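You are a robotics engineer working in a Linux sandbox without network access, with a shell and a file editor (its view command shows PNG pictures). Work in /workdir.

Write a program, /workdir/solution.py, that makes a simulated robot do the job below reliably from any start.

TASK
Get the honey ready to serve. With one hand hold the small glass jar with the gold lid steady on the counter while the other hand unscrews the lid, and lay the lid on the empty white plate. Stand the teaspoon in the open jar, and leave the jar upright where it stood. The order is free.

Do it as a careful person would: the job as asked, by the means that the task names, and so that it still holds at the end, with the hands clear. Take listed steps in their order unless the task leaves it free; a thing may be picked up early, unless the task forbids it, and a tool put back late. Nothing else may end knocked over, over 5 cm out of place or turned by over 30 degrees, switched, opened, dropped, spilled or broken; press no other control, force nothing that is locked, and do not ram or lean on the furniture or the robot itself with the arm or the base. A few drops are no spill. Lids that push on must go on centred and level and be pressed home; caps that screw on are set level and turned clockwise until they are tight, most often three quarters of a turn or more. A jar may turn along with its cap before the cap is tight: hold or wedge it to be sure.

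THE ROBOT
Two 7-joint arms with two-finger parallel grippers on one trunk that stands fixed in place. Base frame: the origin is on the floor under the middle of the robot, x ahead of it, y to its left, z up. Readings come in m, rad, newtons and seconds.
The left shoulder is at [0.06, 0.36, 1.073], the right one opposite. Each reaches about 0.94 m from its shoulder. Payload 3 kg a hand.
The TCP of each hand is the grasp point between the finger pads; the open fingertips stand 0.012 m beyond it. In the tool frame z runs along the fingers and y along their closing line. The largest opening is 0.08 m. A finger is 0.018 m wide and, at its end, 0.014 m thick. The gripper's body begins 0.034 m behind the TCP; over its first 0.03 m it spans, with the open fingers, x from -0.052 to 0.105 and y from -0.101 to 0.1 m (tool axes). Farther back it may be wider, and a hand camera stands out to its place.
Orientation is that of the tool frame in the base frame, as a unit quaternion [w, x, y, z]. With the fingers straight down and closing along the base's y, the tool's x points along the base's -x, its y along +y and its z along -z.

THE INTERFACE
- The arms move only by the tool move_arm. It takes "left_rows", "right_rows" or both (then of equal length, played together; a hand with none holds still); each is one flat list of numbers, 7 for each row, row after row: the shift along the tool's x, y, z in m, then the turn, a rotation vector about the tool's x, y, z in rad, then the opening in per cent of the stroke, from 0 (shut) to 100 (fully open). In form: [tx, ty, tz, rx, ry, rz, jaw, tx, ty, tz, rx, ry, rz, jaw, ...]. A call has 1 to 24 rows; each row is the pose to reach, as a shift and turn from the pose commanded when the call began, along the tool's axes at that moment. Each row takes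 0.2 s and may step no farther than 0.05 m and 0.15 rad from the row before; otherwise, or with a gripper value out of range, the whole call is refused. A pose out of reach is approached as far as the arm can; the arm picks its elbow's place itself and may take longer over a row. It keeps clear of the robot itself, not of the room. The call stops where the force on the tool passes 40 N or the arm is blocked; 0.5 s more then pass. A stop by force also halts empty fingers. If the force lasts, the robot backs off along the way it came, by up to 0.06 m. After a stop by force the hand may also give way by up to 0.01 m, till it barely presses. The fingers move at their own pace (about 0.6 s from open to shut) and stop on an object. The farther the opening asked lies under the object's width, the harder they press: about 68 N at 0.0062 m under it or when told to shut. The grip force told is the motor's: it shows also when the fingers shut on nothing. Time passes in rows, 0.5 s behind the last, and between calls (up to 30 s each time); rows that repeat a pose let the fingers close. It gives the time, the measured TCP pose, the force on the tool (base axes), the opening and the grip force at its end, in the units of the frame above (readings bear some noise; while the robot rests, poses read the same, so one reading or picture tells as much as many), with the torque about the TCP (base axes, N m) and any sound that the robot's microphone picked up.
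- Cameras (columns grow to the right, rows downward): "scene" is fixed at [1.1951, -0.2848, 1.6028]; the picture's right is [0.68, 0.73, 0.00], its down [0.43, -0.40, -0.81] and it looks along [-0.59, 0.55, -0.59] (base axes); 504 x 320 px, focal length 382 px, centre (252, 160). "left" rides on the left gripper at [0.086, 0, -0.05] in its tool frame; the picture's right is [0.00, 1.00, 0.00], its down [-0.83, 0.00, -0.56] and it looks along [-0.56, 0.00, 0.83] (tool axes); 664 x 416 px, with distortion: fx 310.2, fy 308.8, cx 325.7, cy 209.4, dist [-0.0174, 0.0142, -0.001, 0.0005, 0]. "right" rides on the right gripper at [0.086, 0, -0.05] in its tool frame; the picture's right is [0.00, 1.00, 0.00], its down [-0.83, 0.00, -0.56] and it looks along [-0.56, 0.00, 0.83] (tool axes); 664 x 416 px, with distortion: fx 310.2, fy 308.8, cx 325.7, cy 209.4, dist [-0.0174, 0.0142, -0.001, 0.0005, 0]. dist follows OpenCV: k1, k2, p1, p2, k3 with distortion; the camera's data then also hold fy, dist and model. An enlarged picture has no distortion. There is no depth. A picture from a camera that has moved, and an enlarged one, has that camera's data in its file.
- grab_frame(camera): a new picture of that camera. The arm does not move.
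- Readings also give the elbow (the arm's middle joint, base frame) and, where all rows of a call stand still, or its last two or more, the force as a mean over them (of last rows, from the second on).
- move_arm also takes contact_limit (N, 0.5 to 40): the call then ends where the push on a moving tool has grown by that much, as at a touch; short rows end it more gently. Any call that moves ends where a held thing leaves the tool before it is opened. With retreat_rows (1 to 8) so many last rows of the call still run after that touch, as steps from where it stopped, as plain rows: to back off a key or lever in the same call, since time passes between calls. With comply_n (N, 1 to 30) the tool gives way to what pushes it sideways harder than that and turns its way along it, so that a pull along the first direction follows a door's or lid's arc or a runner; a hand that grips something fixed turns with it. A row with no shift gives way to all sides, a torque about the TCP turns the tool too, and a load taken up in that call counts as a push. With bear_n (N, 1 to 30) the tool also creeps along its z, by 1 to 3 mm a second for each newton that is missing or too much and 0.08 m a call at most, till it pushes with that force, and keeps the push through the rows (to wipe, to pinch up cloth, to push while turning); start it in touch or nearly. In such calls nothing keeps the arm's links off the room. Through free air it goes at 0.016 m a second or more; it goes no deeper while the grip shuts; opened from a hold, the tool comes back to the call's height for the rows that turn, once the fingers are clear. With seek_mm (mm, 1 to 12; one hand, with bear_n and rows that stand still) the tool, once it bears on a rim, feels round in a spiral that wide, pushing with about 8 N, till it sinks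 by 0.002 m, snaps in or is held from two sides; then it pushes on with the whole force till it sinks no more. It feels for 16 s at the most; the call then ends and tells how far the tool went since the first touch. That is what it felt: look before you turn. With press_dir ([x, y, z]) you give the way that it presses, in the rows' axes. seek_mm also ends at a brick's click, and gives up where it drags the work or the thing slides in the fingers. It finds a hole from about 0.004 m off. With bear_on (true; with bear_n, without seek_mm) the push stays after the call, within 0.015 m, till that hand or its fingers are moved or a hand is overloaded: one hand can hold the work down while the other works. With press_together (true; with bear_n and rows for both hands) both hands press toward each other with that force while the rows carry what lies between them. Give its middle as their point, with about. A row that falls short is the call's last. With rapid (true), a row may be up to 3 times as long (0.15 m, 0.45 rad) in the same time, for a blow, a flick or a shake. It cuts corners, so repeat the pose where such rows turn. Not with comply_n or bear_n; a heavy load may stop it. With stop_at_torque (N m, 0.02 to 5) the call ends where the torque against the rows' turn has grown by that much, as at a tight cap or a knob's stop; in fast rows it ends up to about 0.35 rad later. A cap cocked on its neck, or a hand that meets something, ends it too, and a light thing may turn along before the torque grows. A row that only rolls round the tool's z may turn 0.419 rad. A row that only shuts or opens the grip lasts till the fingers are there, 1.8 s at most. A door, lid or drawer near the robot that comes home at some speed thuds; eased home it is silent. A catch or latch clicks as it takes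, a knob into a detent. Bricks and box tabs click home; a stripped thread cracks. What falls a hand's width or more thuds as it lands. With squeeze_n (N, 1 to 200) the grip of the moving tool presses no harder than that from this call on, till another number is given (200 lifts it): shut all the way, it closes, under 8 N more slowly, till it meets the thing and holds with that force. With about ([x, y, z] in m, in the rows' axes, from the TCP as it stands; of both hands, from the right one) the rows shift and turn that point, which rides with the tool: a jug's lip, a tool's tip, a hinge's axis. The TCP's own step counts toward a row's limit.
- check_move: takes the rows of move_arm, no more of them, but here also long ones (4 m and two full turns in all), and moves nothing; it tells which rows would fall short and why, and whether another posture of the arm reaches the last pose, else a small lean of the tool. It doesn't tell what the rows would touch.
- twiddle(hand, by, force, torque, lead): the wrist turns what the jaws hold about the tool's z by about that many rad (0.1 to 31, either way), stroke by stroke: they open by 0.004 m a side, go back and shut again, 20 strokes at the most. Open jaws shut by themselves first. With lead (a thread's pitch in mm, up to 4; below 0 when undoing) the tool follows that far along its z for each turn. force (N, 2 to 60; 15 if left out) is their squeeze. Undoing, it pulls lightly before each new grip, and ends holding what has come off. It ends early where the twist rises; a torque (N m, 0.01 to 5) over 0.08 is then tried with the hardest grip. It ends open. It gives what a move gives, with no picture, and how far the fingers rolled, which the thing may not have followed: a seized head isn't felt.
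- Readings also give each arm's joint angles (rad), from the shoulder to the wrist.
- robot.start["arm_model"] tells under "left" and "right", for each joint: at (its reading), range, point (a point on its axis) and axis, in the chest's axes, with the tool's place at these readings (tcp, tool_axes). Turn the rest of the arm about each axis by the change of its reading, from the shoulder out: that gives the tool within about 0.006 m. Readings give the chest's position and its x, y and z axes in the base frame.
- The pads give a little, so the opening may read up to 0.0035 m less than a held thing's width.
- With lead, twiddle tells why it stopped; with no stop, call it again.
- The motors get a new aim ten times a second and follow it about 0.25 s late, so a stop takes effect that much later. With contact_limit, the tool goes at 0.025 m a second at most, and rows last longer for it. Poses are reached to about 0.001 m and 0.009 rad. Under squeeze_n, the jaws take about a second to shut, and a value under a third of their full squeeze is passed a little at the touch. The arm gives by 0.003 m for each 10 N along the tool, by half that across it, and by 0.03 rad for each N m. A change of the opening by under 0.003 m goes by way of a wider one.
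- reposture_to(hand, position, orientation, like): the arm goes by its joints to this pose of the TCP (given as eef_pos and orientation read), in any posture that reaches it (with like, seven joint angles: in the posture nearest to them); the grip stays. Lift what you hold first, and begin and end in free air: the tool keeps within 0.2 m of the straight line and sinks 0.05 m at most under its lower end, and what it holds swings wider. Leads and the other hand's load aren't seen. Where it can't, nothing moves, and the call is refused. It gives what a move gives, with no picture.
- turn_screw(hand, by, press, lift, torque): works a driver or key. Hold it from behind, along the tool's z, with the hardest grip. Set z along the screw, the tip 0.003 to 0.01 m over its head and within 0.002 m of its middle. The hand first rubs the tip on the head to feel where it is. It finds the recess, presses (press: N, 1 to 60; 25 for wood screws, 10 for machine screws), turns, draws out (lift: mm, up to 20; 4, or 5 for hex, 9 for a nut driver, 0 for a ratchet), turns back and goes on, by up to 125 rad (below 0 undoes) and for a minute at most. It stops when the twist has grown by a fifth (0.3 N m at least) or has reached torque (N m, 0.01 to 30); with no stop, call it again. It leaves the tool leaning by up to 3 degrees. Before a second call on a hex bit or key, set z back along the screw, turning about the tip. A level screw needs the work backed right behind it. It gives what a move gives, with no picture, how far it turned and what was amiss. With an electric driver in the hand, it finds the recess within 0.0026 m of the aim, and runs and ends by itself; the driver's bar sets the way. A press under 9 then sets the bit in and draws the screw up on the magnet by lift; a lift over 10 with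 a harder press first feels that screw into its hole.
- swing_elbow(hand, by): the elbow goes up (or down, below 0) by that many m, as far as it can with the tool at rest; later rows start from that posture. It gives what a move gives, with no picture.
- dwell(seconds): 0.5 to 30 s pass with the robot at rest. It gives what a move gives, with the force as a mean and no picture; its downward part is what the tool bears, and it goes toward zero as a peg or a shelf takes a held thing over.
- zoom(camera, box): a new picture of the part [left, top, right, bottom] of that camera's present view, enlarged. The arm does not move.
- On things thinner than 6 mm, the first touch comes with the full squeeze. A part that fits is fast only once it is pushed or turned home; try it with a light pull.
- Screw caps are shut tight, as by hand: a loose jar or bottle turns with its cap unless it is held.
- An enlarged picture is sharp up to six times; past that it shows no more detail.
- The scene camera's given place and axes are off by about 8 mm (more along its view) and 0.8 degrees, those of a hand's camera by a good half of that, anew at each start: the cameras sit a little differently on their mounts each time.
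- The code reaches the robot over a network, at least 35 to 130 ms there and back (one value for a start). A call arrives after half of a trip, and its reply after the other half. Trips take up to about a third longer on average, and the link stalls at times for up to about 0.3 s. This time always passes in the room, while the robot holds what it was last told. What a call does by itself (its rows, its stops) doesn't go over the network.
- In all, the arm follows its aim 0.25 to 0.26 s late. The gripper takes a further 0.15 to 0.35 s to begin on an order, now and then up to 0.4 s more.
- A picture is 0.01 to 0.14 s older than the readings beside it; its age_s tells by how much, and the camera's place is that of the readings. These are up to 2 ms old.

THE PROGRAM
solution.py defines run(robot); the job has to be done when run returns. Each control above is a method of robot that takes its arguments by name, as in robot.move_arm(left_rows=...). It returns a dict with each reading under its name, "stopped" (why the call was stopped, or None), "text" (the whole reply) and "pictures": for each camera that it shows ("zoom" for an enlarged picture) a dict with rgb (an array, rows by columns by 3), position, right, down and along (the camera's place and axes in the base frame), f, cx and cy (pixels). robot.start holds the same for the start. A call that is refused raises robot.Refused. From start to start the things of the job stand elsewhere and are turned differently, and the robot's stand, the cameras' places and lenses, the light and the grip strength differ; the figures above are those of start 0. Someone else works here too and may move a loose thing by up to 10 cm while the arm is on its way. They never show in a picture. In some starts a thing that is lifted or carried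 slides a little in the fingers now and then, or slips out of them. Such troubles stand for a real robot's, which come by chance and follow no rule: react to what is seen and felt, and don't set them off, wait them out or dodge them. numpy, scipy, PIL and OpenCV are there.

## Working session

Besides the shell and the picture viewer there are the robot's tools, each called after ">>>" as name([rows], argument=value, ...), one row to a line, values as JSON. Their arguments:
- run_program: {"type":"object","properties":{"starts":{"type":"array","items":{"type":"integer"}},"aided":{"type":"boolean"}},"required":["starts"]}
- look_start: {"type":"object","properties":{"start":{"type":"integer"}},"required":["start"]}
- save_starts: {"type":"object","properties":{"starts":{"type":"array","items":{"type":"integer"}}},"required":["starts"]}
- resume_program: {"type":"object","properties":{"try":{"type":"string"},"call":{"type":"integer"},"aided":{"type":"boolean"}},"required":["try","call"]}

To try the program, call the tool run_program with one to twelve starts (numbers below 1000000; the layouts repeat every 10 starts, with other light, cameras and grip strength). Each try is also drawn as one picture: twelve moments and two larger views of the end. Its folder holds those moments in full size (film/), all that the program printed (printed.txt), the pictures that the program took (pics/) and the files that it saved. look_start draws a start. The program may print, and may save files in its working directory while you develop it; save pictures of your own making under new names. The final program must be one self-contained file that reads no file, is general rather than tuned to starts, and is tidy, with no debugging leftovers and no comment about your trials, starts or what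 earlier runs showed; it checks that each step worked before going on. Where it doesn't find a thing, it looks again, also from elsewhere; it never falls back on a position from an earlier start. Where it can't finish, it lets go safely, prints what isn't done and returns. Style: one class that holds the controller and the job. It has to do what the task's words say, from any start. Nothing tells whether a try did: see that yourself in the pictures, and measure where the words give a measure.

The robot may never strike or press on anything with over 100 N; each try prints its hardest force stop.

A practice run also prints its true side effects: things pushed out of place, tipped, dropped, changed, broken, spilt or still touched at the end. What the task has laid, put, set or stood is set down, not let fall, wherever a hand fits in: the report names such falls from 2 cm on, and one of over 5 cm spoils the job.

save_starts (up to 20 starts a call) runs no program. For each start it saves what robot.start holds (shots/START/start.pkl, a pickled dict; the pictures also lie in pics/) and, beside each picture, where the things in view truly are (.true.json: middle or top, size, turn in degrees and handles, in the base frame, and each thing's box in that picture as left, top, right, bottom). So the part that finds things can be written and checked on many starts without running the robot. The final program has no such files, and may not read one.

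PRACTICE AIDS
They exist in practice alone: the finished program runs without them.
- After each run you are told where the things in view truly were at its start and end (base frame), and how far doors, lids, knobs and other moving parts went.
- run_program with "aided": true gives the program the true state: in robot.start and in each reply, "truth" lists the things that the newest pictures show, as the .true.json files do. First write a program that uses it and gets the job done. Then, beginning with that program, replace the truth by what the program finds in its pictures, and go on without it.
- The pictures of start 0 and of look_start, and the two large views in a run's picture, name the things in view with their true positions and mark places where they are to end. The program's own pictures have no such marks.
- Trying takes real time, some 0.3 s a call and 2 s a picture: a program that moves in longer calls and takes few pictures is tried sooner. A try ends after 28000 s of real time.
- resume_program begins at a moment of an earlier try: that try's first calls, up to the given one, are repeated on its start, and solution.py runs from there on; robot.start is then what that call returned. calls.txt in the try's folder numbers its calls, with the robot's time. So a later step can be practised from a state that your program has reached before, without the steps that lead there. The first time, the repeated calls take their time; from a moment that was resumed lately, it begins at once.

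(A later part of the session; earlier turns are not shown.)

```bash
cd /workdir && cat src/30_camera.py src/35_find.py
```

```text
    # ------------------------------------------------------------- cameras

    def read_picture(self, camera, picture):
        """A view: the picture, its camera's data and the balls of the robot that may hide things."""
        fingers = [self.pose(hand)[0] + self.pose(hand)[1] @ (0, side * (self.width(hand) / 2 + out), back)
                   for hand in HANDS for side in (-1, 1)
                   for out, back in ((0.006, 0.004), (0.008, -0.01), (0.014, -0.024), (0.018, -0.038))]
        centres, radii = zip(*(self.whole_arm(hand) for hand in HANDS), (fingers, np.full(len(fingers), 0.0135)))
        view = SimpleNamespace(
            camera=camera, rgb=np.ascontiguousarray(picture["rgb"]), position=np.array(picture["position"]),
            axes=np.column_stack([picture["right"], picture["down"], picture["along"]]),
            focal=np.array([picture["f"], picture.get("fy") or picture["f"]]),
            centre=np.array([picture["cx"], picture["cy"]]) - 0.5,
            lens=np.array(picture["dist"] if picture.get("dist") is not None else np.zeros(5), float))
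        view.size = np.array(view.rgb.shape[1::-1])
        view.reach = self.sight_range(view, np.vstack(centres), np.concatenate(radii))
        return view

    def sight_range(self, view, centres, radii):
        """How far each pixel sees before one of these balls is in the way."""
        coarse = view.size // 4
        pixels = (np.dstack(np.meshgrid(*map(np.arange, coarse))).reshape(-1, 2) + 0.5) * view.size / coarse
        eye, rays = self.rays(view, pixels)
        apart = np.linalg.norm(centres - eye, axis=1) > radii + 0.025
        away, radii = centres[apart] - eye, radii[apart]
        ranges = np.linalg.norm(away, axis=1)
        reach = np.where(rays @ away.T > np.sqrt(ranges ** 2 - radii ** 2), ranges, 9.0).min(axis=1)
        reach = cv2.erode(reach.reshape(coarse[::-1]).astype(np.float32), np.ones((3, 3)))
        return cv2.resize(reach, view.size.tolist(), interpolation=cv2.INTER_NEAREST)

    def look(self, camera):
        self.call("dwell", seconds=0.5)
        return self.read_picture(camera, self.call("grab_frame", camera=camera)["pictures"][camera])

    def look_closer(self, view, point, size):
        """An enlarged picture, about that many m high, round a point in a view just taken."""
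        half = size / 2 * view.focal[0] / np.linalg.norm(point - view.position) * view.size / view.size[1]
        half = np.minimum(half, view.size / 2)
        middle = np.clip(self.project(view, point), half, view.size - half)
        reply = self.call("zoom", camera=view.camera, box=[*(middle - half).tolist(), *(middle + half).tolist()])
        return self.read_picture(view.camera, reply["pictures"]["zoom"])

    def eye(self, view):
        """Place and axes of a view's camera, corrected for how it sits on its mount."""
        mount = self.mounts[view.camera]
        return view.position + view.axes @ mount[:3], view.axes @ Rotation.from_rotvec(mount[3:]).as_matrix()

    def project(self, view, points):
        """Pixels of points in the base frame; those behind the camera land outside the picture."""
        eye, axes = self.eye(view)
        local = (np.asarray(points) - eye) @ axes
        x, y = np.moveaxis(np.clip(local[..., :2] / np.maximum(local[..., 2:], 1e-6), -1.6, 1.6), -1, 0)
        k1, k2, p1, p2, k3 = view.lens
        square = x * x + y * y
        radial = 1 + square * (k1 + square * (k2 + square * k3))
        bent = np.stack([x * radial + 2 * p1 * x * y + p2 * (square + 2 * x * x),
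                         y * radial + 2 * p2 * x * y + p1 * (square + 2 * y * y)], axis=-1)
        return np.where(square[..., None] < 2.4, bent * view.focal + view.centre, -1e4)

    def rays(self, view, pixels):
        """The camera's place and unit vectors from it through the pixels."""
        eye, axes = self.eye(view)
        flat = (np.asarray(pixels, float) - view.centre) / view.focal
        flat = cv2.undistortPoints(flat.reshape(-1, 1, 2), np.eye(3), view.lens)[:, 0]
        rays = np.column_stack([flat, np.ones(len(flat))]) @ axes.T
        return eye, rays / np.linalg.norm(rays, axis=1, keepdims=True)

    def on_level(self, view, pixels, height=0.0):
        """Where the pixels' rays meet the level that high over the counter."""
        eye, rays = self.rays(view, pixels)
        return eye + rays * ((self.counter + height - eye[2]) / np.minimum(rays[:, 2], -1e-3))[:, None]

    def grid(self, corner, size, cell, height=0.0):
        """Points of a level grid; rows run along y and columns along x."""
        x, y = np.meshgrid(*(start + np.arange(round(extent / cell)) * cell for start, extent in zip(corner, size)))
        return np.dstack([x, y, np.full_like(x, self.counter + height)])

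    def sample(self, view, image, points):
        """An image of this view at a grid of points, and which of them are in sight."""
        pixels = self.project(view, points).astype(np.float32)
        ranges = np.linalg.norm(points - view.position, axis=-1)
        return (cv2.remap(image, pixels, None, cv2.INTER_LINEAR, borderMode=cv2.BORDER_REPLICATE),
                cv2.remap(view.reach, pixels, None, cv2.INTER_NEAREST) > ranges)

    def coarseness(self, view, points):
        """About how much of the counter one pixel covers at these points, in m."""
        away = points - self.eye(view)[0]
        depth = np.maximum(away @ view.axes[:, 2], 1e-3)
        return depth / view.focal[0] * np.sqrt(depth / np.abs(away[..., 2]))

    def landmarks(self, view):
        """Pixels and descriptors of the specks on the counter, described as seen from above."""
        cell = 0.0015
        points = self.grid(AREA_CORNER, AREA_SIZE, cell)
        gray, seen = self.sample(view, cv2.cvtColor(view.rgb, cv2.COLOR_RGB2GRAY), points)
        seen = cv2.erode((seen & (self.coarseness(view, points) < 0.004)).astype(np.uint8), np.ones((9, 9)))
        sift = cv2.SIFT_create(2500, contrastThreshold=0.02)
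        specks = {speck.pt: cv2.KeyPoint(*speck.pt, speck.size, 0) for speck in sift.detect(gray, seen)}
        specks, descriptors = sift.compute(gray, list(specks.values()))
        if len(specks) < 2:
            return np.zeros((0, 2)), np.zeros((0, 128), np.float32)
        places = AREA_CORNER + (np.array([speck.pt for speck in specks]) - 0.25) * cell
        return self.project(view, np.column_stack([places, np.full(len(places), self.counter)])), descriptors

    def pair_up(self, views):
        """For each two views, the pixels in both of specks that they share."""
        pairs = []
        marks = [(view, *self.landmarks(view)) for view in views]
        for (first, pixels, looks), (second, others, other_looks) in itertools.combinations(marks, 2):
            if min(len(pixels), len(others)) < 12:
                continue
            found = np.array([(best.queryIdx, best.trainIdx) for best, rival
                              in cv2.BFMatcher().knnMatch(looks, other_looks, k=2)
                              if best.distance < 0.75 * rival.distance]).reshape(-1, 2)
            if len(found) >= 12:
                here, there = pixels[found[:, 0]], others[found[:, 1]]
                _, agree = cv2.estimateAffine2D(self.on_level(first, here)[:, :2] * 1000,
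                                                self.on_level(second, there)[:, :2] * 1000, ransacReprojThreshold=3)
                agree = np.flatnonzero(agree)
                if len(agree) >= 12:
                    agree = self.rng.permutation(agree)[:80]
                    pairs.append((first, here[agree], second, there[agree]))
        return pairs

    def calibrate(self, views):
        """Fit the counter's height and the cameras' mounts so that the views agree on the counter."""
        pairs = self.pair_up(views)
        if not pairs:
            raise Setback("the views have nothing in common")

        def misfit(values):
            self.counter = values[0]
            self.mounts = dict(zip(CAMERAS, values[1:].reshape(-1, 6)))
            errors = [values[1:] / np.tile([0.005] * 3 + [0.01] * 3, len(CAMERAS))]
            for first, here, second, there in pairs:
                one, two = self.on_level(first, here), self.on_level(second, there)
                blur = np.hypot(self.coarseness(first, one), self.coarseness(second, two))
                errors.append(((one - two)[:, :2] / blur[:, None]).ravel())
            return np.concatenate(errors)

        start = np.concatenate([[self.counter]] + [self.mounts[camera] for camera in CAMERAS])
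        return misfit(least_squares(misfit, start, loss="soft_l1", x_scale=0.01).x)

    # ------------------------------------------------------ finding things

    @staticmethod
    def offsets(cell, reach):
        """The x and y of a square stencil's cells from its middle."""
        steps = np.arange(-round(reach / cell), round(reach / cell) + 1) * cell
        return np.meshgrid(steps, steps)

    @staticmethod
    def blur(image, sigma):
        return cv2.GaussianBlur(image, (0, 0), sigma)

    @staticmethod
    def mean_under(image, seen, stencil, share=0.6):
        """Mean of what is seen under the stencil at each cell; NaN where less than that share is seen."""
        stencil, seen = (stencil / stencil.sum()).astype(np.float32), seen.astype(np.float32)
        cover = cv2.filter2D(seen, -1, stencil, borderType=cv2.BORDER_CONSTANT)
        total = cv2.filter2D(image * seen, -1, stencil, borderType=cv2.BORDER_CONSTANT)
        return total / np.where(cover > share, cover, np.nan)

    @staticmethod
    def peak(scores, points):
        """The highest score and its x and y."""
        scores = np.nan_to_num(scores, nan=-1.0)
        best = np.unravel_index(np.argmax(scores), scores.shape)
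        return float(scores[best]), points[best][:2]

    @staticmethod
    def brightness(view):
        return np.log(cv2.cvtColor(view.rgb, cv2.COLOR_RGB2GRAY).astype(np.float32) + 10)

    @staticmethod
    def yellowness(view):
        red, green, blue = cv2.split(np.log(view.rgb.astype(np.float32) + 8))
        tint = green - blue - 0.5 * abs(red - green)
        return np.clip((tint - np.percentile(tint, 30)) / 0.5, 0, 1)

    def window(self, near, reach, cell, height=0.0):
        """A grid round a place, or over the whole area."""
        if near is None:
            return self.grid(AREA_CORNER, AREA_SIZE, cell, height)
        return self.grid(near[:2] - reach, (2 * reach, 2 * reach), cell, height)

    def blend(self, views, points, measure):
        """Mean of measure(view) over the views, the sharper ones counting more, and where any sees well."""
        total, weights, well_seen = 0.0, 1e-9, False
        for view in views:
            values, seen = measure(view)
            coarseness = self.coarseness(view, points)
            weight = seen * (0.001 / coarseness) ** 3
            total, weights = total + values * weight, weights + weight
            well_seen = well_seen | (seen & (coarseness < 0.003))
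        return (total / weights).astype(np.float32), well_seen

    def map_counter(self, views):
        """Note where the counter is bare: only there do views from different places show the same specks."""
        points = self.window(None, 0, 0.002)
        total, squares, weights, weight_squares = np.zeros((4, *points.shape[:2]), np.float32)
        for view in views:
            bright, seen = self.sample(view, self.brightness(view), points)
            seen &= self.blur((bright > np.log(252)).astype(np.float32), 3) < 0.1
            specks = self.blur(bright, 1.5) - self.blur(bright, 4)
            weight = (seen * np.clip(2 - self.coarseness(view, points) / 0.003, 0, 1)).astype(np.float32)
            specks *= weight / np.sqrt(self.blur(specks ** 2, 5) + 0.015 ** 2)
            total, squares = total + specks, squares + specks ** 2
            weights, weight_squares = weights + weight, weight_squares + weight ** 2
        agreement = self.blur(total ** 2 - squares, 7) / (self.blur(weights ** 2 - weight_squares, 7) + 0.1)
        bare = cv2.resize(agreement, self.bare.shape[::-1], interpolation=cv2.INTER_AREA) > 0.35
        bare = cv2.morphologyEx(bare.astype(np.uint8), cv2.MORPH_OPEN, np.ones((5, 5)))
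        self.bare = cv2.morphologyEx(bare, cv2.MORPH_CLOSE, np.ones((5, 5))) > 0
        self.front = np.percentile(self.window(None, 0, MAP_CELL)[self.bare, 0], 1)

    def find_lid(self, views, top, near=None):
        """Middle of the gold lid whose top is that high over the counter, or None."""
        cell = 0.002
        points = self.window(near, 0.2, cell, top - LID_HEIGHT / 2)
        gold, seen = self.blend(views, points, lambda view: self.sample(view, self.yellowness(view), points))
        radius = np.hypot(*self.offsets(cell, 0.06))
        score, middle = self.peak(self.mean_under(gold, seen, radius < LID_RADIUS, 0.45) - 1.5
                                  * self.mean_under(gold, seen, abs(radius - 0.053) < 0.007, 0.3), points)
        self.debug = [score]
        if score < 0.35:
            return None
        cell = 0.0004
        points = self.window(middle, 0.08, cell, top)
        x, y = self.offsets(cell, 0.066)

        def fit(view):
            away = self.eye(view)[0] - self.spot(middle, top)
            outline = np.minimum.reduce([
                np.hypot(x - away[0] * part, y - away[1] * part) - (LID_RADIUS - 0.0008) * (1 - part)
                for part in np.linspace(0, LID_HEIGHT / (away[2] + LID_HEIGHT), 8)])
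            gold, seen = self.sample(view, self.yellowness(view), points)
            edge = (self.mean_under(gold, seen, abs(outline + 0.002) < 0.002, 0.5)
                    - self.mean_under(gold, seen, abs(outline - 0.002) < 0.002, 0.5))
            self.debug.append(self.peak(edge, points)[0])
            return self.peak(edge, points)

        fits = map(fit, sorted(views, key=lambda view: self.coarseness(view, self.spot(middle, top))))
        return next((exact for score, exact in fits if score > 0.3 and np.linalg.norm(exact - middle) < 0.015), None)

    def find_plate(self, views, near=None):
        """Middle of the plain bright disc of the plate's size, or None."""
        cell = 0.002
        points = self.window(near, 0.26, cell, PLATE_HEIGHT)

        def measure(view):
            bright, seen = self.sample(view, self.blur(self.brightness(view), 0.6), points)
            fine = self.blur(bright, 1.0) - self.blur(bright, 2.5)
            return np.array([self.blur(bright, 1.0) - self.blur(bright, 8), np.minimum(abs(fine) / 0.02, 1)]), seen

        (step, specks), seen = self.blend(views, points, measure)
        radius = np.hypot(*self.offsets(cell, 0.14))
        rim = (self.mean_under(step, seen, abs(radius - PLATE_RADIUS + 0.004) < 0.003, 0.4)
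               - self.mean_under(step, seen, abs(radius - PLATE_RADIUS - 0.004) < 0.003, 0.4))
        plain = (self.mean_under(specks, seen, abs(radius - 0.125) < 0.015, 0.3)
                 - self.mean_under(specks, seen, radius < 0.08, 0.3))
        score, middle = self.peak(np.where(plain > 0.25, rim, 0), points)
        self.debug = (score, self.peak(plain, points)[0], rim, plain, points)
        return middle if score > 0.2 else None

    def edge_marks(self, view, points, sigma, faint):
        """The lie of edges on a grid, as cosine and sine of twice their normal's angle; faint ones count less."""
        bright, seen = self.sample(view, self.brightness(view), points)
        dy, dx = np.gradient(self.blur(bright, sigma))
        energy = dx * dx + dy * dy + faint ** 2
        return np.array([(dx * dx - dy * dy) / energy, 2 * dx * dy / energy]), seen

    def lengthwise(self, straight, slanted, azimuth):
        """How much such edges run along an azimuth."""
        cos, sin, _ = self.heading(2 * azimuth).astype(np.float32)
        return -cos * straight - sin * slanted

    def find_mouth(self, views, near=None):
        """Middle of the open jar, by the crisp ring of its mouth, or None."""
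        cell = 0.0007 if near is not None else 0.001
        points = self.window(near, 0.17, cell, JAR_HEIGHT)
        (straight, slanted), seen = self.blend(views, points, lambda view: self.edge_marks(view, points, 0.7, 0.04))
        x, y = self.offsets(cell, 0.03)
        ring, angle = abs(np.hypot(x, y) - 0.0255) < 0.002, 2 * np.arctan2(y, x)
        edges = sum(cv2.filter2D(marks * seen, -1, (ring * way / ring.sum()).astype(np.float32))
                    for marks, way in ((straight, np.cos(angle)), (slanted, np.sin(angle))))
        score, middle = self.peak(edges, points)
        self.debug = score
        return middle if score > 0.3 else None

    def spoon_marks(self, view, points):
        """Darkness, glints and the lie of edges on a grid, each against its surroundings."""
        rows, columns = points.shape[:2]
        fine = cv2.resize(points, (2 * columns, 2 * rows), interpolation=cv2.INTER_LINEAR)
        bright, seen = self.sample(view, self.brightness(view), fine)
        dull = cv2.morphologyEx(bright, cv2.MORPH_OPEN, cv2.getStructuringElement(cv2.MORPH_ELLIPSE, (9, 9)))
        dy, dx = np.gradient(self.blur(bright, 0.9))
        energy = self.blur(dx * dx + dy * dy, 2) + 0.015 ** 2
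        marks = np.dstack([-dull, np.minimum(bright - dull, 0.5), (dx * dx - dy * dy) / energy, 2 * dx * dy / energy])
        marks = cv2.resize(marks, (columns, rows), interpolation=cv2.INTER_AREA)
        seen = cv2.erode(seen[::2, ::2].astype(np.float32), np.ones((3, 3)))
        marks -= self.blur(marks * seen[..., None], 15) / (self.blur(seen, 15)[..., None] + 1e-6)
        marks[..., 0] = np.clip(marks[..., 0], -0.15, 0.5)
        return np.moveaxis(marks, 2, 0), seen > 0

    def past_jar(self, view):
        """The view without what the jar hides."""
        balls = np.array([self.spot(self.at["jar"], height) for height in (0.02, 0.05, 0.08)])
        reach = np.minimum(view.reach, self.sight_range(view, balls, np.full(3, JAR_RADIUS + 0.005)))
        return SimpleNamespace(**{**vars(view), "reach": reach})

    def find_spoon(self, views, near=None):
        """The x and y of the lying spoon's middle and the azimuth from its handle to its bowl, or None."""
        cell = 0.002
        points = self.window(near, 0.2, cell, SPOON_HEIGHT / 2)
        points = points[:, (points[0, :, 0] > self.front + 0.01) & (points[0, :, 0] < FARTHEST)]
        (dark, glints, straight, slanted), seen = self.blend(
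            views, points, lambda view: self.spoon_marks(self.past_jar(view), points))
        seen &= self.room_at(points) > 0
        x, y = self.offsets(cell, 0.09)
        beliefs = [(place, -0.7) for place in self.false_spoons]
        if "spoon" in self.things:
            beliefs.append((self.at["spoon"], 0.5))

        def fit(azimuth):
            cos, sin, _ = self.heading(azimuth)
            along, across = x * cos + y * sin, abs(y * cos - x * sin)
            oval = np.hypot((along - 0.0485) / 0.0215, across / 0.0145)
            shaft = (along > -SPOON_LENGTH / 2) & (along < 0.024)
            bowl, handle = (self.mean_under(marks, seen, inside, 0.8) - self.mean_under(marks, seen, beside, 0.5)
                            for marks, inside, beside in (
                                (4 * dark + 12 * glints, oval < 1, abs(oval - 1.6) < 0.3),
                                (3 * dark + 8 * glints + 3 * self.lengthwise(straight, slanted, azimuth),
                                 shaft * np.clip(3 - across / cell, 0, 1), shaft & (abs(across - 0.0125) < 0.0035))))
            scores = np.minimum(bowl, handle) + 0.3 * np.maximum(bowl, handle)
            self.maps[azimuth] = scores.copy(), points
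            for place, bonus in beliefs:
                if self.heading(place[2]) @ self.heading(azimuth) > 0.97:
                    scores += bonus * (np.linalg.norm(points[..., :2] - place[:2], axis=2) < 0.02)
            return (*self.peak(scores, points), azimuth)

        self.maps = {}
        rough = max(map(fit, range(0, 360, 6)), key=lambda result: result[0])[2]
        score, middle, azimuth = max(map(fit, rough + np.arange(-4, 5)), key=lambda result: result[0])
        self.debug = score
        return np.append(middle, azimuth) if score > (1.5 if near is None else 2.0) else None

    def spoon_in_jar(self, view):
        """Whether a view from above shows crisp detail inside the jar and a handle that hides part of its rim."""
        radii = np.arange(0.004, 0.031, 0.0003)
        ways = np.array([self.heading(azimuth) for azimuth in range(-4, 364)])
        points = self.spot(self.at["jar"], JAR_HEIGHT) + ways[:, None] * radii[:, None]
        bright = self.brightness(view)
        detail, _ = self.sample(view, abs(self.blur(bright, 1.2) - self.blur(bright, 2.5)), points[:, radii < 0.019])
        rim, _ = self.sample(view, self.blur(bright, 0.7), points[:, radii > 0.022])
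        rings = np.convolve(abs(np.diff(rim, axis=1)).mean(axis=1), np.ones(9), "valid")
        self.debug = np.percentile(detail, 95), np.median(detail), rings.min() / np.median(rings)
        return bool(np.percentile(detail, 95) > 0.03 and rings.min() < 0.45 * np.median(rings))

    def find_held_tip(self, empty, view, pose):
        """The held spoon's tip in the tool frame, or None, by the detail that it adds to a still camera's view."""
        change = self.brightness(view) - self.brightness(empty)
        change = abs(self.blur(change, 0.8) - self.blur(change, 2.5))
        noise = np.percentile(change, 30) * 2
        change = np.clip((self.blur(change, 1.2) - noise) / (0.02 + noise), 0, 1)
        pivot = np.array([0, 0, FINGER_TIP / 2])
        length = np.linalg.norm(self.spoon_in_hand - pivot)
        backs, across = np.meshgrid(np.arange(0.004, 0.08, 0.002), np.arange(-14, 15) * 0.002, indexing="ij")
        bowl, fits = backs[:, 0] < 0.038, []
        for angle in np.arctan2(*self.spoon_in_hand[::2]) + np.radians(np.arange(-70, 45)):
            way, aside = np.array([np.sin(angle), 0, np.cos(angle)]), np.array([np.cos(angle), 0, -np.sin(angle)])
            local = pivot + (length - backs)[..., None] * way + across[..., None] * aside
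            strip, _ = self.sample(view, change, pose[0] + local @ pose[1].T)
            stands_out = strip[bowl, 11:18].mean() - max(strip[bowl, :4].mean(), strip[bowl, -4:].mean())
            fits.append((stands_out * strip[~bowl, 9:20].max(axis=1).mean(), pivot + length * way))
        score, tip = max(fits, key=lambda fit: fit[0])
        self.debug = score
        self.maps = change
        return tip if score > 0.3 else None

    def find(self, name, views, near=None):
        if name == "jar":
            return self.find_mouth(views, near) if self.jar_open else self.find_lid(views, LID_TOP, near)
        if name == "lid":
            return self.find_lid(views, LID_HEIGHT + PLATE_WELL / 2, near)
        return self.find_plate(views, near) if name == "plate" else self.find_spoon(views, near)
```

```bash
cd /workdir && cat src/40_track.py src/50_handle.py src/60_jar.py
```

```text
    # ------------------------------------------------------- keeping track

    def note(self, name, place, margin=0.04):
        """Remember where a thing is, and its bulk as upright cylinders; the counter round it counts as free."""
        self.at[name] = place
        self.unsure.pop(name, None)
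        radius, top = BULK[name]
        middles = [place] if name != "spoon" else [place[:2] + along * self.heading(place[2])[:2]
                                                   for along in np.linspace(-0.056, 0.056, 5)]
        self.things[name] = [(*middle, radius, self.counter + top) for middle in middles]
        if name == "jar" and self.spoon_stands:
            self.things[name].append((*place, 0.045, self.counter + SPOON_LENGTH + 0.005))
        cells = self.window(None, 0, MAP_CELL)[..., :2]
        for middle in middles:
            self.bare |= np.linalg.norm(cells - middle, axis=2) < radius + margin
        free = (self.bare | (cells[..., 0] < self.front + 0.04)).astype(np.uint8)
        self.room = cv2.distanceTransform(free, cv2.DIST_L2, 5) * MAP_CELL

    def apart(self, name, place):
        return np.linalg.norm(self.at[name][:2] - place[:2])

    def room_for(self, name, places):
        """Level gap from each of these places to the other things and the clutter."""
        spots = np.array([self.spot(place) for place in places])
        posts = [post for other, thing in self.things.items() if other != name for post in thing]
        return np.minimum(self.gap_to_posts(spots[:, None], np.zeros(1), posts), self.room_at(spots))

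    def free_spots(self, name, near, wanted_gap):
        """Free places on the counter: those near `near`, with room all round and clear of the edge first."""
        spots = self.grid((self.front + 0.08, -0.36), (0.85 - self.front - 0.08, 0.76), 0.04).reshape(-1, 3)[:, :2]
        gaps = self.room_for(name, spots)
        costs = (np.linalg.norm(spots - near[:2], axis=1) - 2 * np.minimum(gaps, wanted_gap)
                 - 1.5 * np.minimum(spots[:, 0] - self.front, wanted_gap))
        return [spots[n] for n in np.argsort(costs) if gaps[n] > 0.09]

    def free_hands(self):
        return [hand for hand in HANDS if not self.held[hand]]

    def holder_of(self, name):
        return next((hand for hand in HANDS if self.held[hand] == name), None)

    def tour(self, stray=0.0):
        """Views of the whole counter within reach, from places up to `stray` off the usual ones."""
        views = []
        for hand in self.free_hands():
            if not self.held[OTHER[hand]]:
                self.park(OTHER[hand])
            for x, y, azimuth, pitch, camera_up in TOUR:
                place = self.spot((x, y * SIDE[hand]) + self.rng.uniform(-stray, stray, 2), 0.31)
                choice = self.choose(hand, [[(place, self.aim(azimuth * SIDE[hand], pitch, camera_up))]])
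                if choice is not None:
                    self.travel(hand, choice[1][0])
                    views.append(self.look(hand))
        return views

    @staticmethod
    def viewpoint(target, tool, distance):
        """The pose with these tool axes from which the hand's camera has the target in the middle."""
        dip = np.radians(CAMERA_DIP)
        return target - tool @ (CAMERA_AT + distance * np.array([-np.sin(dip), 0, np.cos(dip)])), tool

    def look_at(self, place):
        """A list with a view of a place, as straight from above as a free hand can take it."""
        hands = sorted(self.free_hands(), key=lambda hand: -SIDE[hand] * place[1])
        for pitch, hand in itertools.product((90 - CAMERA_DIP, 40, 22), hands):
            in_the_way = len(hands) == 2 and np.linalg.norm(self.pose(OTHER[hand])[0][:2] - place) < 0.4
            paths = [[self.viewpoint(self.spot(place), self.aim(azimuth, pitch), 0.32)]
                     for azimuth in range(-150, 181, 30)]
            choice = self.choose(hand, paths, seeds=6, other=False if in_the_way else None)
            if choice is not None:
                if in_the_way:
                    self.park(OTHER[hand])
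                self.travel(hand, choice[1][0])
                return [self.look(hand)]
        return []

    def sight(self, name, view):
        """Take a last look at a thing; the step is off if the thing isn't where it was."""
        before = self.at[name]
        found = self.find(name, [view], before)
        if found is None:
            self.unsure[name] = before[:2]
            raise Setback(f"the {name} is not to be seen where it was")
        self.note(name, found)
        if self.apart(name, before) > 0.015 or name == "spoon" and np.cos(np.radians(found[2] - before[2])) < 0.97:
            raise Setback(f"the {name} is not where it was")

    def found_at_jar(self, name):
        """Look whether the lid is on the jar or the spoon in it, and note that."""
        views = self.look_at(self.at["jar"])
        if not views:
            raise Setback("no camera can look down on the jar")
        if name == "lid":
            self.jar_open = self.find_lid(views, LID_TOP, self.at["jar"]) is None
            return not self.jar_open
        closer = self.look_closer(views[0], self.spot(self.at["jar"], JAR_HEIGHT), 0.12)
        self.sight("jar", views[0])
        self.spoon_stands = self.spoon_in_jar(closer)
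        self.note("jar", self.at["jar"])
        return self.spoon_stands

    def searches(self, near):
        """Ever more views in which to look for a thing, and where in them: first round where it was."""
        views = []
        for shift in ((0, 0), (0.09, 0.08), (0.06, -0.12), (-0.07, 0.02)) if near is not None else ():
            views += self.look_at(near + shift)
            if views:
                yield views, near
        yield views + self.tour(stray=0.05) + [self.look("scene")], None

    def locate(self):
        """Find a thing whose place is unsure."""
        name = next(name for name in BULK if name in self.unsure)
        near = self.unsure[name]
        if name in ("lid", "spoon") and near is not None and self.apart("jar", near) < 0.1:
            if self.jar_open and self.found_at_jar(name):
                del self.unsure[name]
                return
        for views, place in self.searches(near):
            found = self.find(name, views, place)
            if found is not None:
                return self.note(name, found)
        raise Setback(f"the {name} is not to be seen")

    def survey(self):
        """Calibrate the cameras, map the counter and find the things."""
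        views = [self.look(camera) for camera in CAMERAS]
        self.calibrate(views)
        views += self.tour()
        self.calibrate(views)
        self.map_counter(views)
        self.unsure = dict.fromkeys(("jar", "plate", "spoon"))
        self.surveyed = True
        for name in list(self.unsure):
            found = self.find(name, views)
            if found is None:
                return
            self.note(name, found, margin=0.04 + BULK[name][1])

    def inspect(self):
        self.unsure.update({name: self.at[name] for name in ("jar", "plate", "lid")})
        self.inspected = True

    # ------------------------------------------------------------ handling

    def way_in(self, place, tool):
        """Three poses that lead to a grasp: down from a safe height, then along the fingers."""
        short = place - BACK_OFF * tool[:, 2]
        return [(np.append(short[:2], max(short[2] + 0.02, self.counter + HOVER)), tool), (short, tool), (place, tool)]

    def has_lost(self, hand):
        return bool(self.held[hand]) and self.width(hand) < max(0.001, self.grip_width[hand] - 0.025)

    def check_hold(self, hand):
        if self.has_lost(hand):
            raise Setback(f"the {self.held[hand]} has slipped out of the {hand} hand")

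    def check_free(self, hand, stopped):
        """Check a move on which nothing should be met or lost."""
        self.check_hold(hand)
        if stopped:
            raise Setback(f"the {hand} hand was stopped: {stopped}")

    def free_move(self, hand, place, tool=None, **options):
        self.check_free(hand, self.move(hand, place, tool, **options))

    def touch_down(self, hand, depth, step=0.0015):
        """Lower the hand gently by up to that depth; tells whether it met something."""
        stopped = self.shift(hand, -depth * UP, step=step, contact_limit=2.5)
        self.check_hold(hand)
        return bool(stopped)

    def grasp(self, hand, name, least, most):
        """Shut the fingers and check by their width that they have the thing."""
        if not least < self.set_jaw(hand, 0, SQUEEZE) < most:
            if name != "lid" or self.jar_open:
                self.unsure[name] = self.at[name][:2]
            raise Setback(f"the {hand} hand has not got the {name}")
        self.held[hand] = name
        self.grip_width[hand] = self.width(hand)

    def carry_lid(self, hand):
        place, tool = self.pose(hand)
        self.load[hand] = np.array([(*(tool.T @ (-LID_HEIGHT / 2 * UP)), LID_RADIUS)])
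        self.things.pop("lid", None)
        self.lid_set_down = False

    def carry_spoon(self, hand, tip):
        """Remember that the hand has the spoon, with the tip at that place in the tool frame."""
        self.spoon_in_hand = tip
        self.load[hand] = np.array([(*(part * tip), 0.016) for part in (0.88, 0.65, 0.4)])
        self.things.pop("spoon", None)

    def let_go(self, hand):
        """Open the fingers and leave by the way in; what they held wants a new look."""
        place, tool = self.pose(hand)
        name, load = self.held[hand], self.load[hand]
        if name and (name != "lid" or self.jar_open):
            self.unsure[name] = (place + tool @ load[-1, :3] if len(load) else place)[:2]
        self.held[hand], self.load[hand] = None, np.zeros((0, 4))
        if self.jaw[hand] == 0:
            self.set_jaw(hand, min(self.width(hand) + 0.018, OPENING))
        if place[2] < self.counter + HOVER - 0.01:
            for place, _ in self.way_in(place, tool)[1::-1]:
                self.move(hand, place, step=0.015)
        if self.jaw[hand] < OPENING:
            self.set_jaw(hand, OPENING)

    def put_away(self):
        """Lay the spoon or the lid on a free spot of the counter."""
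        hand = self.holder_of("spoon") or self.holder_of("lid")
        name, pitch, camera_up, reach = self.held[hand], LID_PITCH, True, 0.0
        if name == "spoon":
            angle = np.degrees(np.arctan2(*self.spoon_in_hand[::2]))
            pitch, camera_up, reach = np.clip(abs(angle) + 8, 50, 90), angle > 0, 0.045
        self.park(OTHER[hand])
        for spot in self.free_spots(name, self.pose(hand)[0], 0.2)[:30]:
            paths = [[(self.spot(spot, height) - reach * self.heading(azimuth), self.aim(azimuth, pitch, camera_up))
                      for height in (HOVER, 0.08, 0.018)] for azimuth in -SIDE[hand] * np.arange(0, 91, 30)]
            choice = self.choose(hand, paths, seeds=6, touching=("counter",))
            if choice is not None:
                self.travel(hand, choice[1][0])
                self.touch_down(hand, HOVER - 0.06, step=0.005) or self.touch_down(hand, 0.06)
                return self.let_go(hand)
        raise Setback(f"there is no free spot for the {name}")

    def recover(self):
        """Get the hands clear after a setback; a lid or spoon that is still well held is kept."""
        for hand in sorted(HANDS, key=lambda hand: self.held[hand] == "jar"):
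            name = self.held[hand]
            if name == "spoon" and not self.has_lost(hand) or name == "lid" and self.jar_open and not self.has_lost(hand):
                place = self.pose(hand)[0]
                over_jar = self.apart("jar", place) < 0.07
                rise = self.counter + (JAR_HEIGHT + SPOON_LENGTH if over_jar and name == "spoon" else HOVER) - place[2]
                self.shift(hand, max(rise, 0) * UP, step=0.01)
                if not self.has_lost(hand):
                    continue
            elif name == "jar":
                self.shift(hand, -(CARRY_LIFT + 0.01) * UP, step=0.0015, contact_limit=2.5)
            self.let_go(hand)

    # ------------------------------------------------------------- the jar

    def hold_pose(self, jar, azimuth, lift=0.0):
        return self.spot(jar, HOLD_HEIGHT + lift) - 0.004 * self.heading(azimuth), self.aim(azimuth, HOLD_PITCH)

    def take_jar(self, hand, azimuth, posture):
        self.travel(hand, posture)
        self.sight("jar", self.look(hand))
        self.free_move(hand, *self.way_in(*self.hold_pose(self.at["jar"], azimuth))[1], step=0.02)
        self.sight("jar", self.look(hand))
        self.unsure["jar"] = self.at["jar"]
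        self.free_move(hand, *self.hold_pose(self.at["jar"], azimuth), step=0.005, contact_limit=3)
        self.grasp(hand, "jar", 2 * JAR_RADIUS - 0.006, 2 * JAR_RADIUS + 0.003)
        self.homes.setdefault("jar", self.unsure.pop("jar"))

    def press_jar_down(self, hand):
        place, tool = self.pose(hand)
        self.play(hand, [(place, tool)] * 5, bear_n=10, press_dir=(-tool.T @ UP).tolist(), bear_on=True)

    def plan_carrying(self, goal):
        """Hand, azimuth, first posture and line to carry the jar to the goal, round other things and unturned; or None."""
        way = goal - self.at["jar"]
        aside = np.array([-way[1], way[0]]) / (np.linalg.norm(way) + 1e-6)
        parts = np.linspace(0, 1, 13)[:, None]
        bows = (0, 0.03, -0.03, 0.06, -0.06, 0.1, -0.1)
        lines = [self.at["jar"] + parts * way + bow * np.sin(np.pi * parts) * aside for bow in bows]
        for line in sorted(lines, key=lambda line: -np.minimum(self.room_for("jar", line), JAR_RADIUS + 0.02).sum()):
            plans = []
            for hand in HANDS if line[:, 0].min() > min(self.front + 0.05, *line[[0, -1], 0]) - 0.001 else ():
                azimuths = -SIDE[hand] * np.arange(-30, 136, 15)
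                paths = [self.way_in(*self.hold_pose(line[0], azimuth))
                         + [self.hold_pose(place, azimuth, CARRY_LIFT) for place in line[::2]]
                         + self.way_in(*self.hold_pose(goal, azimuth))[::-1] for azimuth in azimuths]
                scores, postures = self.rate(hand, paths, touching=("jar",), other=False)
                if scores.max() > 0:
                    plans.append((scores.max(), hand, azimuths[scores.argmax()], postures[scores.argmax(), 0], line))
            if plans:
                return max(plans, key=lambda plan: plan[0])[1:]
        return None

    def carry_jar(self, hand, azimuth, posture, line):
        self.park(OTHER[hand])
        self.take_jar(hand, azimuth, posture)
        self.free_move(hand, self.pose(hand)[0] + CARRY_LIFT * UP, step=0.006)
        corners = [self.pose(hand)] + [self.hold_pose(place, azimuth, CARRY_LIFT) for place in line[1:]]
        poses = [pose for first, last in zip(corners, corners[1:]) for pose in self.between(first, last, 0.015)]
        self.check_free(hand, self.play(hand, poses + poses[-1:], contact_limit=4))
        if not self.touch_down(hand, CARRY_LIFT + 0.008):
            raise Setback("the jar has found no footing")
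        self.let_go(hand)

    def move_jar(self, near, wanted_gap, suits):
        """Carry the jar to a free spot for which suits() holds."""
        stood = self.at["jar"]
        for spot in self.free_spots("jar", near, wanted_gap)[:30]:
            self.note("jar", spot)
            suitable = suits()
            self.note("jar", stood)
            carrying = suitable and self.plan_carrying(spot)
            if carrying:
                return self.carry_jar(*carrying)
        raise Setback("there is no better spot for the jar")

    def return_jar(self):
        plan = self.plan_carrying(self.homes["jar"])
        if plan is None:
            raise Setback("the jar can't be carried back")
        self.carry_jar(*plan)

    def plate_hand(self):
        return "left" if self.at["plate"][1] > 0 else "right"

    def lid_pose(self, azimuth, lift=0.0):
        return self.spot(self.at["jar"], LID_TOP + lift), self.aim(azimuth, LID_PITCH)

    def plan_strokes(self, hold_azimuth, hold_posture):
        """First and last azimuth of the widest strokes that the holding hand leaves room for, and a posture; or None."""
        swings = [hold_azimuth + 180 + np.array([first, first + sweep]) for sweep in (2 * WIDEST_SWING, 50, 35)
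                  for first in np.unique(np.linspace(-WIDEST_SWING, WIDEST_SWING - sweep, 3))]
        paths = [self.way_in(*self.lid_pose((first + last) / 2))
                 + [self.lid_pose(first + part * (last - first)) for part in (0.25, 0, 0.25, 0.5, 0.75, 1)]
                 for first, last in swings]
        choice = self.choose(self.plate_hand(), paths, merit=np.ptp(swings, axis=1) / 40,
                             touching=("jar", "hand"), other=hold_posture)
        return choice and (*swings[choice[0]], choice[1][0])

    def plan_holding(self):
        """Azimuth and first posture of a hold on the jar that lets the hand on the plate's side work, or None."""
        holder = OTHER[self.plate_hand()]
        azimuths = -SIDE[holder] * np.arange(40, 131, 10)
        paths = [self.way_in(*self.hold_pose(self.at["jar"], azimuth)) for azimuth in azimuths]
        scores, postures = self.rate(holder, paths, touching=("jar",), other=False)
        plans = []
        for n in np.flatnonzero(scores > 0):
            strokes = self.plan_strokes(azimuths[n], postures[n, -1])
            if strokes:
                plans.append((scores[n] + (strokes[1] - strokes[0]) / 40, azimuths[n], postures[n, 0]))
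        return max(plans, key=lambda plan: plan[0])[1:] if plans else None

    def bring_jar_near(self):
        self.move_jar(0.75 * np.array(WORK_SPOT) + 0.25 * self.at["jar"], 0.15, self.plan_holding)

    def open_jar(self):
        """Hold the jar down with one hand and unscrew the lid with the hand on the plate's side."""
        opener = self.plate_hand()
        plan = self.plan_holding()
        if plan is None:
            return self.bring_jar_near()
        self.park(opener)
        self.take_jar(OTHER[opener], *plan)
        self.press_jar_down(OTHER[opener])
        strokes = self.plan_strokes(plan[0], self.joints(OTHER[opener]))
        if strokes is None:
            raise Setback("the lid is out of reach")
        first, last, posture = strokes
        self.travel(opener, posture)
        self.sight("jar", self.look(opener))
        self.free_move(opener, *self.lid_pose((first + last) / 2, 0.02), step=0.015)
        self.free_move(opener, *self.lid_pose((first + last) / 2), step=0.004, contact_limit=4)
        self.unscrew(opener, first, last)
        self.jar_open = True
        self.carry_lid(opener)
        self.free_move(opener, *self.lid_pose((first + last) / 2, 0.025), turn=0.08)
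        self.free_move(opener, self.pose(opener)[0] - 0.05 * self.pose(opener)[1][:, 2], step=0.015)

    def unscrew(self, hand, first, last):
        """Turn the lid anticlockwise, stroke by stroke, till a light pull lifts it off."""
        for _ in range(int(720 / (last - first))):
            rise, next_rise = np.minimum(THREAD_PITCH / 360 * (self.lid_turned + np.array([0, last - first])), 0.003)
            self.free_move(hand, *self.lid_pose(first, rise))
            self.grasp(hand, "lid", 2 * LID_RADIUS - 0.006, 2 * LID_RADIUS + 0.003)
            self.free_move(hand, *self.lid_pose(last, next_rise), turn=0.09)
            self.lid_turned += last - first
            if self.lid_turned >= 270:
                if not self.shift(hand, 0.015 * UP, step=0.001, contact_limit=4):
                    return
                self.free_move(hand, *self.lid_pose(last, next_rise))
                self.press_jar_down(OTHER[hand])
            self.held[hand] = None
            self.set_jaw(hand, OPENING)
        raise Setback("the lid does not come off")

    # ------------------------------------------------------------- the lid

    def lid_paths(self, place):
        """Ways to come down on a place with the lid, or on the lid, from all sides."""
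        return [[(self.spot(place, height), self.aim(azimuth, LID_PITCH))
                 for height in (HOVER, 0.08, PLATE_WELL + LID_HEIGHT)] for azimuth in range(-150, 181, 15)]

    def plan_laying(self, hand, **setting):
        """The pose that lays the lid on the plate, as near its middle as may be, and the first posture; or None."""
        inward = self.chains[hand]["points"][1, :2] - self.at["plate"]
        for off in (0, 0.02, 0.035):
            paths = self.lid_paths(self.at["plate"] + off * inward / np.linalg.norm(inward))
            choice = self.choose(hand, paths, seeds=6, touching=("plate", "counter", "lid"), **setting)
            if choice is not None:
                return paths[choice[0]][-1], choice[1][0]
        return None

    def lay_lid(self):
        hand = self.holder_of("lid")
        plan = self.plan_laying(hand)
        if plan is None:
            self.park(OTHER[hand])
            plan = self.plan_laying(hand)
        if plan is None:
            return self.put_away()
        (place, tool), posture = plan
        self.travel(hand, posture)
        self.sight("plate", self.look(hand))
        self.free_move(hand, place + 0.025 * UP, tool, step=0.02)
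        if not self.touch_down(hand, 0.035):
            raise Setback("the lid has not met the plate")
        self.let_go(hand)
        self.lid_set_down = True

    def pick_lid(self):
        hand = self.plate_hand()
        self.park(OTHER[hand])
        paths = self.lid_paths(self.at["lid"])
        choice = self.choose(hand, paths, seeds=6, touching=("plate", "counter", "lid"))
        if choice is None:
            return self.clear_jar_from("lid")
        self.travel(hand, choice[1][0])
        self.sight("lid", self.look(hand))
        self.free_move(hand, self.spot(self.at["lid"], 0.045), paths[choice[0]][-1][1], step=0.02)
        self.touch_down(hand, 0.035)
        self.grasp(hand, "lid", 2 * LID_RADIUS - 0.006, 2 * LID_RADIUS + 0.003)
        self.carry_lid(hand)
        self.free_move(hand, self.pose(hand)[0] + 0.06 * UP, step=0.012)

    def clear_jar_from(self, name):
        """Make room for the hand by a thing that can't be picked up."""
        if self.apart("jar", self.at[name]) > 0.2:
            raise Setback(f"the {name} is out of reach")
        self.move_jar(self.at["jar"], 0.18, lambda: self.apart("jar", self.at[name]) > 0.2)
```

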